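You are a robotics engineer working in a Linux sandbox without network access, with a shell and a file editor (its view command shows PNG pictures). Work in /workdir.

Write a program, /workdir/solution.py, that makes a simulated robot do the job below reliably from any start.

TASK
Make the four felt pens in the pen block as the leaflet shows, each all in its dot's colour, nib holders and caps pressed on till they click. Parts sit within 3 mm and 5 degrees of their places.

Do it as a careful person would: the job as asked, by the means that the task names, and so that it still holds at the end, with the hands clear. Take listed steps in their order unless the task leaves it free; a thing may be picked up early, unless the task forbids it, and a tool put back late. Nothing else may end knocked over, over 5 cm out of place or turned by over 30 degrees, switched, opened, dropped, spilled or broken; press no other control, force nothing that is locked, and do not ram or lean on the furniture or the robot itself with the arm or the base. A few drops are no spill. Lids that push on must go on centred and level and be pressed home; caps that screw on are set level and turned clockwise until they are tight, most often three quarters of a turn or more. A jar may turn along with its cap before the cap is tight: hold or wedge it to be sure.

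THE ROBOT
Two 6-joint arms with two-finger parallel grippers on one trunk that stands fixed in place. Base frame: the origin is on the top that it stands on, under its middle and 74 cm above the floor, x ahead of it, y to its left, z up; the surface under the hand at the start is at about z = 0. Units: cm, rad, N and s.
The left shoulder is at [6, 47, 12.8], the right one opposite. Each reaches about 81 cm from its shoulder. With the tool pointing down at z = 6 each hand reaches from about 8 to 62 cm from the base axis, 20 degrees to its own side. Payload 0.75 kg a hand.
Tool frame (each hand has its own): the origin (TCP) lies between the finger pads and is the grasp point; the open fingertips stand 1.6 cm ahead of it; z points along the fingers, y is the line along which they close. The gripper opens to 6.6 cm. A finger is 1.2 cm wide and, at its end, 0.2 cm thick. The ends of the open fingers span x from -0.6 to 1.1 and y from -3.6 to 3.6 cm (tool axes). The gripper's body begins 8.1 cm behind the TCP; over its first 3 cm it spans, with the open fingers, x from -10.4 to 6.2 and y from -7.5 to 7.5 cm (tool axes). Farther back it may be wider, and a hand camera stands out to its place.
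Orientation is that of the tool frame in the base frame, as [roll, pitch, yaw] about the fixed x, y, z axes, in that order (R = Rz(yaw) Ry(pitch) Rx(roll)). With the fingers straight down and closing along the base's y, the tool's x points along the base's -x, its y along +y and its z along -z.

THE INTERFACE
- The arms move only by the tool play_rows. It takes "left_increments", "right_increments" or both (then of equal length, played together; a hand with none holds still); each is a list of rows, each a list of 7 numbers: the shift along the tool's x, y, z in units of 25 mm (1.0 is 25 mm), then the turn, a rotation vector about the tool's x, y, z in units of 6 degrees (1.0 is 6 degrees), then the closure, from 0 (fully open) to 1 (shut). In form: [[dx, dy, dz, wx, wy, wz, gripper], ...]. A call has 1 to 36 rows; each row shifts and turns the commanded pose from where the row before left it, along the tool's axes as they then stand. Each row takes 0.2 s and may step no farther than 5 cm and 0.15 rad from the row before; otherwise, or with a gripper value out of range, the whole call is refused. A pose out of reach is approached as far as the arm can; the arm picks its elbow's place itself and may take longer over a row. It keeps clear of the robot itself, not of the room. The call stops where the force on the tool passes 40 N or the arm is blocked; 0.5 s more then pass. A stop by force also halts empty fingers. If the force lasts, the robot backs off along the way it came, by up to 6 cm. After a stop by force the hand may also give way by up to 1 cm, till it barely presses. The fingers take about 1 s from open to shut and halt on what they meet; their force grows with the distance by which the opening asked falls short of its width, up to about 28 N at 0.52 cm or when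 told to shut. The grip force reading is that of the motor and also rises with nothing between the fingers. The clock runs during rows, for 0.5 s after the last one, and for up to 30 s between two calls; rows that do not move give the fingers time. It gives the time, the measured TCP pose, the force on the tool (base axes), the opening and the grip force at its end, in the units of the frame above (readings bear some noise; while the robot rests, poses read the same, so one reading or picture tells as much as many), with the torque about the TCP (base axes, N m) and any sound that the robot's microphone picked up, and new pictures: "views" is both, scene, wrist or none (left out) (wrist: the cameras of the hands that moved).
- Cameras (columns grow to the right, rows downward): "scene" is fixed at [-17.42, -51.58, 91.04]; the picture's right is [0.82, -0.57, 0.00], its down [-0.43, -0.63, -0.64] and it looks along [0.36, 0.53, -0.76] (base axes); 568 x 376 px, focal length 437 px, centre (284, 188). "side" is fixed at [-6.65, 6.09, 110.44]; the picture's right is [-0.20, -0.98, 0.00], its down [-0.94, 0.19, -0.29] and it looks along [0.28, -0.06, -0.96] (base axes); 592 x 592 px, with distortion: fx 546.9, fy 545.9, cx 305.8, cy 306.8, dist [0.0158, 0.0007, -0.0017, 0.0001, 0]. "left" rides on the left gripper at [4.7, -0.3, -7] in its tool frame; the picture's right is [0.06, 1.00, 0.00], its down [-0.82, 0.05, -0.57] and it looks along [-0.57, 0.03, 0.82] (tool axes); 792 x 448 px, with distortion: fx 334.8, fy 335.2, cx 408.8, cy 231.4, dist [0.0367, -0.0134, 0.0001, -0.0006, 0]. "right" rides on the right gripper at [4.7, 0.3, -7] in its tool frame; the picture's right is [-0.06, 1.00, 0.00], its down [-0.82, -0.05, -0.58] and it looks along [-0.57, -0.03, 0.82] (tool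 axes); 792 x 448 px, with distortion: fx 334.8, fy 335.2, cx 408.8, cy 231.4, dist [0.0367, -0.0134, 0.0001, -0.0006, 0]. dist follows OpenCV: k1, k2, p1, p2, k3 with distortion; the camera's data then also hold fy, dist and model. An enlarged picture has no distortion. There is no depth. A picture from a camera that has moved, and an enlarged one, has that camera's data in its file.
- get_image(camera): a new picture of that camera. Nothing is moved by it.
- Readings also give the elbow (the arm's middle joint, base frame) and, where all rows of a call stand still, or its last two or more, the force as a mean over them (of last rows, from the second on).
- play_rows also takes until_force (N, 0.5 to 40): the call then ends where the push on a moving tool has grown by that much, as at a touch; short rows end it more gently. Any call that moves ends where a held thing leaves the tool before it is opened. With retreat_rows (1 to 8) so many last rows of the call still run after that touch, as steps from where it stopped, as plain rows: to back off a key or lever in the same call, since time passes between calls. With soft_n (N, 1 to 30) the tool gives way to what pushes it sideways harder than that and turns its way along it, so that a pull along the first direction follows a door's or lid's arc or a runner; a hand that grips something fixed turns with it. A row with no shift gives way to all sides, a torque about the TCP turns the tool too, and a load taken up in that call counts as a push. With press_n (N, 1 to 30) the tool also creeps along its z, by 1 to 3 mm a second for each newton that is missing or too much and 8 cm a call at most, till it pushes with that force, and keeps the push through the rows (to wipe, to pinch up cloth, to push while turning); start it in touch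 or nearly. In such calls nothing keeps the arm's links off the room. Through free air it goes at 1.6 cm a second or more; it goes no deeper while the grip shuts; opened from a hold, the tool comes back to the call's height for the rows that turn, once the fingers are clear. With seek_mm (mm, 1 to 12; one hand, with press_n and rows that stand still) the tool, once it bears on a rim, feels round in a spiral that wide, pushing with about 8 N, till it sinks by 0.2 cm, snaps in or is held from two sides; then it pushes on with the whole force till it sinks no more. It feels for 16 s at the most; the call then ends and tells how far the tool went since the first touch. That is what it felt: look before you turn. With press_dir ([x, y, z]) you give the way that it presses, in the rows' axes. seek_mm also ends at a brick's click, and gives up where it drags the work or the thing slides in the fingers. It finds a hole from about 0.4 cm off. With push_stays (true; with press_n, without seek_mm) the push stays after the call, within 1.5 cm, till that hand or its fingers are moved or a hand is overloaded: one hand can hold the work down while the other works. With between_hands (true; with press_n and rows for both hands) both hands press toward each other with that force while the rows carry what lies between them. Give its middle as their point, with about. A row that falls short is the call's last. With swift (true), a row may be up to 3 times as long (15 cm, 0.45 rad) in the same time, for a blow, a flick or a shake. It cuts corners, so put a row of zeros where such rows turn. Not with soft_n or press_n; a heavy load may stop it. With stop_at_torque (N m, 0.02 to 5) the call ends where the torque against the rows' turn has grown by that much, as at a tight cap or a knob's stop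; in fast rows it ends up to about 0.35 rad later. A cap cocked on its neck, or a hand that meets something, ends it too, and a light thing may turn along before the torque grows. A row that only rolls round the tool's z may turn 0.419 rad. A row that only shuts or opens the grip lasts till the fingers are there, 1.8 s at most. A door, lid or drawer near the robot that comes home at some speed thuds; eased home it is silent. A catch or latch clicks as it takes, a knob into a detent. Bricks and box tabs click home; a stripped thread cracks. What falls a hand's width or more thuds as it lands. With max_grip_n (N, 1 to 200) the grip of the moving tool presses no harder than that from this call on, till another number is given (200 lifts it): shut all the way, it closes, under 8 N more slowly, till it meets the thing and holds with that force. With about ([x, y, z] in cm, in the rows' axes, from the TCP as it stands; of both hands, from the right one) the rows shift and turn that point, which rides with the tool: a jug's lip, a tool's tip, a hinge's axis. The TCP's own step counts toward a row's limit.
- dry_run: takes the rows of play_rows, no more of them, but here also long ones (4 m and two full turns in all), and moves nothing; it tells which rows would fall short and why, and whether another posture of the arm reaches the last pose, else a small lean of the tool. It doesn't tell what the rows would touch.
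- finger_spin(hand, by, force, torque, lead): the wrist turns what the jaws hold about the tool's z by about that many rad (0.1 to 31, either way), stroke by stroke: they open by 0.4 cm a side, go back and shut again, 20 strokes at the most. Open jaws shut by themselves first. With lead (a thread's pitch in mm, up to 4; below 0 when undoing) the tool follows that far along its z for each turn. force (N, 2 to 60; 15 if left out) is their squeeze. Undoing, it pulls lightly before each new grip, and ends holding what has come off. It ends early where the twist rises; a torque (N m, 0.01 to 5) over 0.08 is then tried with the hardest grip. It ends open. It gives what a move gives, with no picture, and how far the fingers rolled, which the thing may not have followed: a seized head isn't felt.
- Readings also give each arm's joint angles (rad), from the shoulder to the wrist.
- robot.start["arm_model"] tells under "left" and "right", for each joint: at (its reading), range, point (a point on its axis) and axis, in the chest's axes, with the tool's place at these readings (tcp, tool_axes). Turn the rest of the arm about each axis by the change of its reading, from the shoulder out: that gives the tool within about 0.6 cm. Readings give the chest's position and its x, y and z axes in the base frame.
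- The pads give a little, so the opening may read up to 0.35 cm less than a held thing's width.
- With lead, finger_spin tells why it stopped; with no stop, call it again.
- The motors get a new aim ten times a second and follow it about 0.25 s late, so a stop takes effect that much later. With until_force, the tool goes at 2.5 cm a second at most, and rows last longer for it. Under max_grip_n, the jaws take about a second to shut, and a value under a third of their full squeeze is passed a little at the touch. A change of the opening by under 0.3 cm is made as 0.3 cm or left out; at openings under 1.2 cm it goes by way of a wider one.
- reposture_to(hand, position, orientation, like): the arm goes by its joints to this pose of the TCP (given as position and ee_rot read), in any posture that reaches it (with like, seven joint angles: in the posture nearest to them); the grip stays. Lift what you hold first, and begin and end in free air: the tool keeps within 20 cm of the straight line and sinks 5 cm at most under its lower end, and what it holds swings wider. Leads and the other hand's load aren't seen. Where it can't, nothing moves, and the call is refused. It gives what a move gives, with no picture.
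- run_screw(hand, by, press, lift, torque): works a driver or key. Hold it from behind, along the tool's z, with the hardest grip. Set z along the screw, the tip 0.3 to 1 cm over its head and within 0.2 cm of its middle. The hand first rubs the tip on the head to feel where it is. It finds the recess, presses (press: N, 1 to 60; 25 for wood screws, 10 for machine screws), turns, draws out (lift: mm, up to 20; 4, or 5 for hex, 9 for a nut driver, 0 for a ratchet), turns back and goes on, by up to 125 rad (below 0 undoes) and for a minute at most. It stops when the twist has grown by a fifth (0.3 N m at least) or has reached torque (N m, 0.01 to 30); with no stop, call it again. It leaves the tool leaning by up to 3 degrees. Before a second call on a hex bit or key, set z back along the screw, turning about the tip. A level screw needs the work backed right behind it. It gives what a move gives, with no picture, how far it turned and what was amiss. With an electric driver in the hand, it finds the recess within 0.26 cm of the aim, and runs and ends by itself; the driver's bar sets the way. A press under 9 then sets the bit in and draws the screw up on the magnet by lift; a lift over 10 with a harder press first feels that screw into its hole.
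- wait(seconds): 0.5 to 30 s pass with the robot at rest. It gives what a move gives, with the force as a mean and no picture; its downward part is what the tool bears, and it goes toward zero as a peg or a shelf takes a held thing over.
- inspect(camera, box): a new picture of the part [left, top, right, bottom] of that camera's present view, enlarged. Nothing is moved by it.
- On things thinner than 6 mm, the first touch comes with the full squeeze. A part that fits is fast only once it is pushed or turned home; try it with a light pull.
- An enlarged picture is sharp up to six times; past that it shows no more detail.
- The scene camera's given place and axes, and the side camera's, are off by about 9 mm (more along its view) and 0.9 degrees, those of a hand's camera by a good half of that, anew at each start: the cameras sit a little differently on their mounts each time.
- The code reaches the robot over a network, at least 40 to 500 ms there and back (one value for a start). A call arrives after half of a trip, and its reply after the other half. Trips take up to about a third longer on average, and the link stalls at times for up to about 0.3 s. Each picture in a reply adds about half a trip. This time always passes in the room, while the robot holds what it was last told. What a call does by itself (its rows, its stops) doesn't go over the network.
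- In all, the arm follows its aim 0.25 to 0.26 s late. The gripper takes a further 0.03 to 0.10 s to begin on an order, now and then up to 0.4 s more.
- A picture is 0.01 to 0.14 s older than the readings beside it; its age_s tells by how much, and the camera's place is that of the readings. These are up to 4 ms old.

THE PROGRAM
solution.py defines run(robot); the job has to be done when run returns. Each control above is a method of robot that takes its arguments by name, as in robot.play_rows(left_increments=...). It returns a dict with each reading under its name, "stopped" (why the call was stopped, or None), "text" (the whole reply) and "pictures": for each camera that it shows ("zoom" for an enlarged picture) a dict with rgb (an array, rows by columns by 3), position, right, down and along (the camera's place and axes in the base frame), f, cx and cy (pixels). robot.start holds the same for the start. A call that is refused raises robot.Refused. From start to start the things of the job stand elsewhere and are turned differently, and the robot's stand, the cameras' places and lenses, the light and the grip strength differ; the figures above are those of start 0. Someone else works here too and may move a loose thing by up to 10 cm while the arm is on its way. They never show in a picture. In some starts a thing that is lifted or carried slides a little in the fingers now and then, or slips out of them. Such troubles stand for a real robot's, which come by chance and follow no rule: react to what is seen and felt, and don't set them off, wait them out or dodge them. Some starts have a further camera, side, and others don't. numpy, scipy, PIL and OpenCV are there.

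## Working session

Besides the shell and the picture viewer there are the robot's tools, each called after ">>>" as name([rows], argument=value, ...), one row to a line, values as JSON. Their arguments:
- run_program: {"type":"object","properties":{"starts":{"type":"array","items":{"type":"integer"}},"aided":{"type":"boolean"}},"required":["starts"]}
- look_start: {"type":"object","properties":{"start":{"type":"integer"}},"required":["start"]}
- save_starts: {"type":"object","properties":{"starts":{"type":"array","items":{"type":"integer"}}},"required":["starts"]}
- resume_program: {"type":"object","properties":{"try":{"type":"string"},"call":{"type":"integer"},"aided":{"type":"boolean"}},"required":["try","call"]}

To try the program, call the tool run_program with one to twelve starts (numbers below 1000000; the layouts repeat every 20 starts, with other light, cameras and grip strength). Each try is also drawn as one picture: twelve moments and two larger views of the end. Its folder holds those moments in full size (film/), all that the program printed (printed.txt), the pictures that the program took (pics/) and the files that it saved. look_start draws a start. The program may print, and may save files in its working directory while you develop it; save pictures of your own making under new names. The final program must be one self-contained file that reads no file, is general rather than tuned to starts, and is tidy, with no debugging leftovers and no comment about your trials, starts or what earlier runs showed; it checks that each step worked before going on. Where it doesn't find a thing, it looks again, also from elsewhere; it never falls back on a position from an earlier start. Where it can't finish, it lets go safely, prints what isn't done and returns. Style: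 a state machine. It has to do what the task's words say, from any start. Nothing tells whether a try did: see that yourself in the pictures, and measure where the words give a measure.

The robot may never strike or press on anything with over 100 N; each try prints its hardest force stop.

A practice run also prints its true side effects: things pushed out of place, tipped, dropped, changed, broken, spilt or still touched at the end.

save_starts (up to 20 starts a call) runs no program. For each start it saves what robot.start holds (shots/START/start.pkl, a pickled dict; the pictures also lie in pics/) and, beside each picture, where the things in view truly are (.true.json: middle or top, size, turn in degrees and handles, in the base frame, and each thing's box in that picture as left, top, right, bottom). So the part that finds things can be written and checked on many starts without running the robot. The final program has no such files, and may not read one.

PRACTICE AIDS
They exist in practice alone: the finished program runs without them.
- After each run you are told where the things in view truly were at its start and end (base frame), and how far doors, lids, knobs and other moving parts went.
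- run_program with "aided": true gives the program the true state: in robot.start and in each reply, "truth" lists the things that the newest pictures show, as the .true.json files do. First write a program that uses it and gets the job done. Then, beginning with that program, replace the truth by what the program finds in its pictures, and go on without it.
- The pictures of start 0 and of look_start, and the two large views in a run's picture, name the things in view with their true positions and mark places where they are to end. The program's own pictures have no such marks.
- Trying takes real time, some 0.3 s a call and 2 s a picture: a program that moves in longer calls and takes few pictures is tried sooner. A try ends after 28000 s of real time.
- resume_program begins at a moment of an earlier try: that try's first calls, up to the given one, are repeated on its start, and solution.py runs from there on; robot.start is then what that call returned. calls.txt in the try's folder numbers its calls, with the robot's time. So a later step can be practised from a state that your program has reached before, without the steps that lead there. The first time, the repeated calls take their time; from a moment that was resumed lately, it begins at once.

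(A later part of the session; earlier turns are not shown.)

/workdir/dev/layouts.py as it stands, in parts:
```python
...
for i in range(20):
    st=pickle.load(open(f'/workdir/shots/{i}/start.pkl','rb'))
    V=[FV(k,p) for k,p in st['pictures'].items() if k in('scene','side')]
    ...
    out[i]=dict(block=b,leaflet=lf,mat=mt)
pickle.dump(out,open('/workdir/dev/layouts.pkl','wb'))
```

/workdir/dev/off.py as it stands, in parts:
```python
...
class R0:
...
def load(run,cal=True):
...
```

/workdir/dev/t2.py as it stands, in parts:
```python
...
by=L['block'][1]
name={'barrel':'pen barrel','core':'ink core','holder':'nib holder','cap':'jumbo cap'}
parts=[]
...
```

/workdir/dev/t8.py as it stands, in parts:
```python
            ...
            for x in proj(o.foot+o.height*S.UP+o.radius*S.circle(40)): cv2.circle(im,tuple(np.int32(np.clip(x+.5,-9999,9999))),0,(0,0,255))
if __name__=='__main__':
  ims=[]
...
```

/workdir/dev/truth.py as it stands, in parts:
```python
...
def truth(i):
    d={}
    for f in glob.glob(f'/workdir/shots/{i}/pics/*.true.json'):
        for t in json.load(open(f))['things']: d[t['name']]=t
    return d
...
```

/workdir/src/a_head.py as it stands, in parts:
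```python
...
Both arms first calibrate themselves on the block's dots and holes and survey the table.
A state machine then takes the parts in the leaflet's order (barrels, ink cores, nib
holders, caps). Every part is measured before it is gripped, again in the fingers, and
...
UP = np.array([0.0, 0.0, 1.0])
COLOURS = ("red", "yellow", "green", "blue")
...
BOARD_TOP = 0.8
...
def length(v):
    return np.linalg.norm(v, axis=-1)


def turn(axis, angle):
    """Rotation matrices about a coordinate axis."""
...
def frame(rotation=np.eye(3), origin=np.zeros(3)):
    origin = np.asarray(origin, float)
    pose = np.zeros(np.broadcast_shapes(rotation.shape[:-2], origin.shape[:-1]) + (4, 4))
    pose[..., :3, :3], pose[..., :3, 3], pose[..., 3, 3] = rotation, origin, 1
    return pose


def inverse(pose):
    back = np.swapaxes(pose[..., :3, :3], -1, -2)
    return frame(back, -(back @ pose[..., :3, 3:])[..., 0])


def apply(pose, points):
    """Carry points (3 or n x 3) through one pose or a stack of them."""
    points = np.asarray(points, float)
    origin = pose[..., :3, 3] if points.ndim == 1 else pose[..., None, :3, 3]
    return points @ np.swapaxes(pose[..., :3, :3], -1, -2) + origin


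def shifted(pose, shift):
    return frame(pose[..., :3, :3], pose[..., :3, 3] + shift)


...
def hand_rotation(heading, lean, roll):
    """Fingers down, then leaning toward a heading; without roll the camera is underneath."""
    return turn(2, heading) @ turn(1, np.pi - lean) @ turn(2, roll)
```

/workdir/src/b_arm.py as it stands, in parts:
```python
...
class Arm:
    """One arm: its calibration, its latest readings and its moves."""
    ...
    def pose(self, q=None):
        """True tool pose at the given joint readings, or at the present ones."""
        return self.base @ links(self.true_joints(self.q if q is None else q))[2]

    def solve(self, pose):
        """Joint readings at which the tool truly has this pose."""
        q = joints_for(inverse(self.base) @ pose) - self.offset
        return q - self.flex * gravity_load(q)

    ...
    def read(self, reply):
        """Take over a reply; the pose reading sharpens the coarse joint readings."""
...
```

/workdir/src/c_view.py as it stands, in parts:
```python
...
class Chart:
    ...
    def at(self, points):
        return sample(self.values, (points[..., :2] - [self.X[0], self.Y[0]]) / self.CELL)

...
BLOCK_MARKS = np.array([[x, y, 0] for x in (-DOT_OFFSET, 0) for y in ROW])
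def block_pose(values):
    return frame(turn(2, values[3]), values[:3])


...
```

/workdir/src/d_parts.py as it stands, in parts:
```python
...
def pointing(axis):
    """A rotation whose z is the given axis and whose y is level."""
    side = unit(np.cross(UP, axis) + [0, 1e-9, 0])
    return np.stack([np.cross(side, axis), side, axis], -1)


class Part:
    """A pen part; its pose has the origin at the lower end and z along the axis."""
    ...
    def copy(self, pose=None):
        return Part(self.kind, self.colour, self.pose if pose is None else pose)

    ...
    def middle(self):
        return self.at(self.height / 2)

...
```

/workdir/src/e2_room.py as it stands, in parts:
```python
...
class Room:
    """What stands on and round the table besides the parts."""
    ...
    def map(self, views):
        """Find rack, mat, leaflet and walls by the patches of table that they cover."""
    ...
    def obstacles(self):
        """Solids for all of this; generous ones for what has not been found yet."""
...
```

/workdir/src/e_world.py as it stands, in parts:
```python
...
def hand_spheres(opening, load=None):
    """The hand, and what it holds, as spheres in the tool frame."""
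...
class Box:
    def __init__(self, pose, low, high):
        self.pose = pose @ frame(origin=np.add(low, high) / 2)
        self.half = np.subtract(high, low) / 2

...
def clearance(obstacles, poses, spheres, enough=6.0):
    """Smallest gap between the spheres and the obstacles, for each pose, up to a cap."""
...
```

```bash
cd /workdir; cat > src/f_plan.py <<'E'


# ---------------------------------------------------------------- grasps

GRIP_DEPTH = 1.0
GRIP_HEIGHTS = {"barrel": (7.0,), "core": (8.9,), "holder": (1.15, 0.85), "cap": (2.3, 1.6, 3.0)}
SPARE_OPENING = 1.0


class Grasp:
    """A hold on a part: the tool's pose in the part's frame, leaning about the closing line."""

    def __init__(self, height, lean, roll, cost):
        rotation = hand_rotation(0.0, np.radians(lean), roll)
        self.pose = frame(rotation, height * UP - GRIP_DEPTH * rotation[:, 2])
        self.height, self.lean, self.roll, self.cost = height, lean, roll, cost


def grasps(arm, part):
    """Holds worth trying; the hand camera has to see the part's lower end in each."""
    for rank, height in enumerate(GRIP_HEIGHTS[part.kind]):
        for lean, roll in itertools.product((0, 15, 25, 35, 45, 55, 65, 90), (0, np.pi)):
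            grasp = Grasp(height, lean, roll, 0.3 * rank + (lean / 50) ** 2)
            _, y, z = apply(inverse(grasp.pose @ arm.mount), np.zeros(3))
            if (lean or not roll) and arm.lens["cy"] + arm.lens["f"] * y / z > 20:
                yield grasp


def poses_for(arm, part, holds, obstacles, rise):
    """The best tool pose for each hold of a resting part, and its cost (infinite if none)."""
    if part.upright:
        headings, rest = np.arange(36) * np.pi / 18, part.pose
    else:
        headings, rest = np.radians([0, -8, 8]), frame(pointing(part.axis), part.at(0))
    poses = rest @ frame(turn(2, headings)) @ np.array([hold.pose for hold in holds])[:, None]
    way = np.array([poses, shifted(poses, -4 * poses[..., :3, 2]), shifted(poses, rise * UP)])
    q = arm.solve(way)
    room = arm.room(q).min(0)
    cost = np.where((room > 0.03) & (np.ptp(q, axis=0).max(-1) < 0.8),
                    0.15 / (np.abs(room) + 0.1) + 0.5 * np.abs(np.sin(q[0, ..., 3])), np.inf)
    if not part.upright:
        cost += 3 * np.abs(headings)
    good = np.isfinite(cost)
    if good.any():
        spheres = hand_spheres(2 * part.radius + SPARE_OPENING)
        floors = [solid for solid in obstacles if getattr(solid, "floor", False)]
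        others = [solid for solid in obstacles if solid not in floors]
        gap = np.min([clearance(others, pose[good], spheres, 2.0) for pose in way], 0)
        gap[clearance(floors, poses[good], spheres, 1.0) < -0.05] = -1
        cost[good] += np.where(gap > -0.25, 0.25 / (np.maximum(gap, 0) + 0.1) - 10 * np.minimum(gap, 0), np.inf)
    best = cost.argmin(1)
    return poses[np.arange(len(holds)), best], cost.min(1)
E
python3 - <<'E'
s=open('/workdir/src/e_world.py').read()
s=s.replace('''    def __init__(self, pose, low, high):
        self.pose''','''    def __init__(self, pose, low, high):
        self.floor = high[2] <= BOARD_TOP
        self.pose''')
open('/workdir/src/e_world.py','w').write(s)
E
dev/mk.sh a_head.py b_arm.py c_view.py d_parts.py e_world.py e2_room.py f_plan.py
cat > dev/feas.py <<'E'
from off import *
import time
np.set_printoptions(precision=2,suppress=True,linewidth=200)
LY=pickle.load(open('/workdir/dev/layouts.pkl','rb'))
name={'barrel':'pen barrel','core':'ink core','holder':'nib holder','cap':'jumbo cap'}
def world(i,rng):
    st=pickle.load(open(f'/workdir/shots/{i}/start.pkl','rb'));r=R0(st);arms=[S.Arm(r,h) for h in('left','right')]
    T=truth(i);R=S.Room(arms);l=LY[i];R.block=np.r_[l['block'][0]+.7,l['block'][1],4,0];R.leaflet=l['leaflet'];R.mat=l['mat']
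    P={}
    for k in S.KINDS:
        for c in S.COLOURS:
            t=T[c+' '+name[k]];p=S.Part(k,c,None);m=np.array(t['centre'])
            if k in('barrel','core') or m[2]>2.6: p.pose=S.frame(origin=[m[0],m[1],.8])
            else:
                rot=S.turn(2,rng.uniform(0,6.28))@S.turn(1,np.pi/2+(.19 if k=='holder' else 0))
                p.pose=S.frame(rot,m-rot[:,2]*p.height/2)
                p.pose[2,3]=(1.0 if k=='holder' else 1.05)+(.8 if m[2]>1.4 else 0)
            P[k,c]=p
    xy=np.array([p.middle[:2] for (k,c),p in P.items() if k in('barrel','core')])
    d=np.mean([P['barrel',c].middle-P['core',c].middle for c in S.COLOURS],0)
    R.rack=np.r_[xy.mean(0),np.arctan2(d[1],d[0])];R.walls=(R.block[0]+40.5,R.block[1]-68)
    return arms,R,P
if __name__=='__main__':
  for i in map(int,sys.argv[1:]):
    arms,R,P=world(i,np.random.default_rng(i));out=[];t0=time.time()
    for k in S.KINDS:
        row=[]
        for c in (S.COLOURS[::-1] if k in('barrel','core') else S.COLOURS):
            p=P[k,c];hole=S.apply(S.block_pose(R.block),S.BLOCK_MARKS[4+S.COLOURS.index(c)])
            seat=p.copy(S.frame(origin=[hole[0],hole[1],1+{'barrel':0,'core':1.2,'holder':8.1,'cap':9.7}[k]]))
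            obs=R.obstacles()+[o for o in P.values() if o is not p]
            best=(np.inf,None,None);anypick=False
            for a in arms:
                H=list(S.grasps(a,p))
                _,c1=S.poses_for(a,p,H,obs,3.5)
                _,c2=S.poses_for(a,seat,H,R.obstacles()+[o for o in P.values() if o is not p and not(o.colour==c and S.length(o.middle[:2]-hole[:2])<.1)],{'barrel':4.5,'core':9,'holder':3.5,'cap':4.5}[k])
                anypick|=np.isfinite(c1).any()
                tot=c1+c2+[h.cost for h in H];j=tot.argmin()
                if tot[j]<best[0]: best=(tot[j],a,H[j])
            row.append('%s%2d%s %.1f'%(best[1].name[0],best[2].lean,'^' if best[2].roll else '_',best[0]) if best[1] else ('stage   ' if anypick else 'STUCK   '))
            P[k,c]=seat
        out.append(' '.join(row))
    print('%2d'%i,R.block[:2],' | '.join(out),'%.0fs'%(time.time()-t0))
E
cd dev; python3 feas.py $(seq 0 9) > /tmp/a & python3 feas.py $(seq 10 19) >/tmp/b; wait; cat /tmp/a /tmp/b
```

```text
1103 ../solution.py
 0 [26.7   3.95] l 0_ 1.2 l 0_ 1.0 l 0_ 1.1 l 0_ 0.9 | l15^ 1.2 l15^ 1.2 l 0_ 1.0 l15^ 1.1 | stage    r45^ 3.7 r15^ 1.4 STUCK    | r35^ 2.8 r35^ 2.8 r 0_ 1.2 r65^ 3.5 6s
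 1 [25.7   0.12] l15_ 1.3 l 0_ 1.1 l15^ 1.1 l 0_ 1.0 | l15_ 1.4 l15^ 1.3 l 0_ 1.1 l15^ 1.1 | stage    r 0_ 1.4 r 0_ 1.4 r55_ 2.5 | r45_ 3.0 r15^ 1.3 r35^ 2.3 r45^ 3.5 6s
 2 [28.82  0.05] l15_ 1.2 l 0_ 1.0 l 0_ 1.0 l 0_ 0.9 | l25^ 1.4 l15^ 1.2 l 0_ 1.0 l 0_ 1.0 | stage    r15^ 1.3 r55^ 4.0 r45^ 4.1 | r45_ 3.1 r15^ 1.2 r 0_ 1.0 r65^ 3.3 6s
 3 [26.82  3.81] l 0_ 1.2 l 0_ 1.0 l 0_ 1.1 l 0_ 0.9 | l15^ 1.2 l15^ 1.2 l 0_ 1.0 l15^ 1.1 | stage    r15^ 1.6 r15^ 1.3 r55^ 3.2 | r35^ 2.2 r15^ 1.2 r65_ 4.3 r45_ 2.5 6s
 4 [32.2   5.55] l15_ 1.1 l 0_ 0.8 l 0_ 0.8 l 0_ 0.8 | l15^ 1.1 l15^ 1.0 l 0_ 0.8 l 0_ 0.9 | stage    stage    r65^ 5.7 r65_ 3.4 | r45_ 4.0 r25^ 1.5 r15^ 1.1 r65^ 4.0 5s
 5 [ 32.95 -11.25] l45^ 2.6 r35_ 1.9 l25^ 1.3 l15_ 1.0 | r45^ 2.6 l45^ 2.2 r25_ 1.6 l25^ 1.3 | r65_ 4.7 r 0_ 1.3 r 0_ 1.2 r45^ 2.3 | stage    r 0_ 1.0 r 0_ 0.9 r45_ 3.2 6s
 6 [27.57  0.67] l15_ 1.3 l 0_ 1.0 l 0_ 1.1 l 0_ 0.9 | l25^ 1.4 l15^ 1.2 l 0_ 1.1 l15^ 1.1 | stage    r15^ 1.4 r 0_ 1.4 r55^ 3.0 | stage    r55^ 5.1 r35^ 2.3 r35^ 2.6 5s
 7 [33.08  4.47] l15_ 1.1 l 0_ 0.8 l 0_ 0.8 l 0_ 0.7 | l15_ 1.2 l15^ 1.0 l 0_ 0.8 l 0_ 0.8 | r55_ 5.0 STUCK    r15^ 1.1 r65^ 3.2 | r45_ 2.6 r25^ 1.4 r15^ 1.0 r65^ 3.7 6s
 8 [33.08  7.48] l 0_ 0.9 l 0_ 0.8 l 0_ 0.8 l 0_ 0.7 | l15^ 1.0 l 0_ 0.9 l 0_ 0.8 l 0_ 0.8 | r55_ 5.1 r55^ 4.1 r65^ 5.5 r45^ 2.4 | STUCK    r45^ 3.4 r35^ 2.7 r65^ 3.7 5s
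 9 [32.7   7.01] l 0_ 0.9 l 0_ 0.8 l 0_ 0.8 l 0_ 0.7 | l15^ 1.0 l 0_ 1.0 l 0_ 0.8 l 0_ 0.8 | r55_ 4.8 r55^ 3.6 stage    r65^ 4.0 | r55^ 4.2 r25_ 1.6 r15_ 1.2 r55^ 3.4 5s
10 [27.07 -0.47] l15_ 1.3 l 0_ 1.1 l 0_ 1.1 l 0_ 0.9 | l25^ 1.5 l15^ 1.2 l 0_ 1.1 l15^ 1.1 | r55_ 8.4 r55_ 4.3 STUCK    r55^ 3.2 | STUCK    r55^ 4.9 r 0_ 1.1 r35^ 2.1 5s
11 [26.82 -5.96] l25^ 1.6 l15^ 1.3 l15^ 1.1 l 0_ 1.0 | l35^ 1.9 l25^ 1.4 l15^ 1.3 l 0_ 1.1 | r65_ 8.0 stage    STUCK    r55_ 2.5 | stage    r55^ 6.0 r 0_ 1.1 r65^ 3.2 5s
12 [ 29.2  -10.27] l35_ 2.1 l25_ 1.6 l15^ 1.1 l15^ 1.1 | l45^ 2.6 l35^ 1.9 l25^ 1.5 l15^ 1.2 | r55^ 3.8 r15^ 1.5 r15^ 1.4 r55_ 2.4 | r65_ 4.6 r55^ 3.1 r 0_ 1.0 r65^ 3.4 5s
13 [27.57 -0.11] l15^ 1.3 l 0_ 1.0 l 0_ 1.1 l 0_ 0.9 | l25^ 1.5 l15^ 1.2 l 0_ 1.0 l 0_ 1.0 | r55_ 4.7 r 0_ 1.3 r 0_ 1.4 r45^ 6.7 | r35^ 3.3 r15_ 1.3 r 0_ 1.0 STUCK    6s
14 [33.95 -1.66] l25_ 1.4 l15^ 1.0 l 0_ 0.9 l 0_ 0.8 | l35^ 1.8 l25^ 1.3 l15^ 1.0 l 0_ 0.9 | r45^ 4.5 STUCK    r90_ 6.5 r55_ 2.7 | r35^ 3.4 r15^ 1.1 r65^ 3.9 r35^ 1.9 5s
15 [33.45  3.38] l15_ 1.1 l 0_ 0.8 l 0_ 0.8 l 0_ 0.7 | l25^ 1.3 l15^ 1.0 l 0_ 0.8 l 0_ 0.8 | r55^ 6.0 r55^ 4.4 r15_ 1.3 r90_ 5.1 | r35^ 2.0 r65^ 5.1 r45_ 2.6 r55^ 3.9 4s
16 [32.7   3.55] l15^ 1.1 l 0_ 0.8 l 0_ 0.8 l 0_ 0.8 | l25^ 1.3 l15^ 1.0 l 0_ 0.8 l 0_ 0.9 | r55_ 5.3 stage    r15_ 1.5 r65_ 3.2 | l55_ 3.7 r55^ 4.5 r15_ 1.2 r45_ 2.0 5s
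17 [ 32.2  -10.73] l45^ 2.6 r35_ 1.9 l25^ 1.3 l15_ 1.0 | r45^ 2.6 l45^ 2.2 l25_ 1.5 l15_ 1.2 | r45^ 3.2 r 0_ 1.2 r65_ 5.3 STUCK    | r55^ 4.0 r55^ 7.2 r35^ 3.3 r90^ 4.7 5s
18 [32.58 -6.7 ] l35_ 1.9 l25_ 1.5 l15^ 1.0 l 0_ 0.8 | l45^ 2.4 l35^ 1.8 l25_ 1.3 l15^ 1.0 | r65^ 5.0 r 0_ 1.1 r45^ 3.5 r90_ 4.6 | r35^ 2.3 r45_ 2.4 r65^ 4.1 r35^ 2.0 5s
19 [ 32.7  -15.27] l55^ 3.5 r25_ 1.5 l35_ 1.8 l25_ 1.4 | r25_ 1.7 l55^ 2.9 r15_ 1.3 l25_ 1.5 | r55^ 5.6 STUCK    r55^ 3.4 r55_ 2.8 | r55_ 4.1 r35^ 2.7 r35^ 3.6 r90_ 4.9 5s
```

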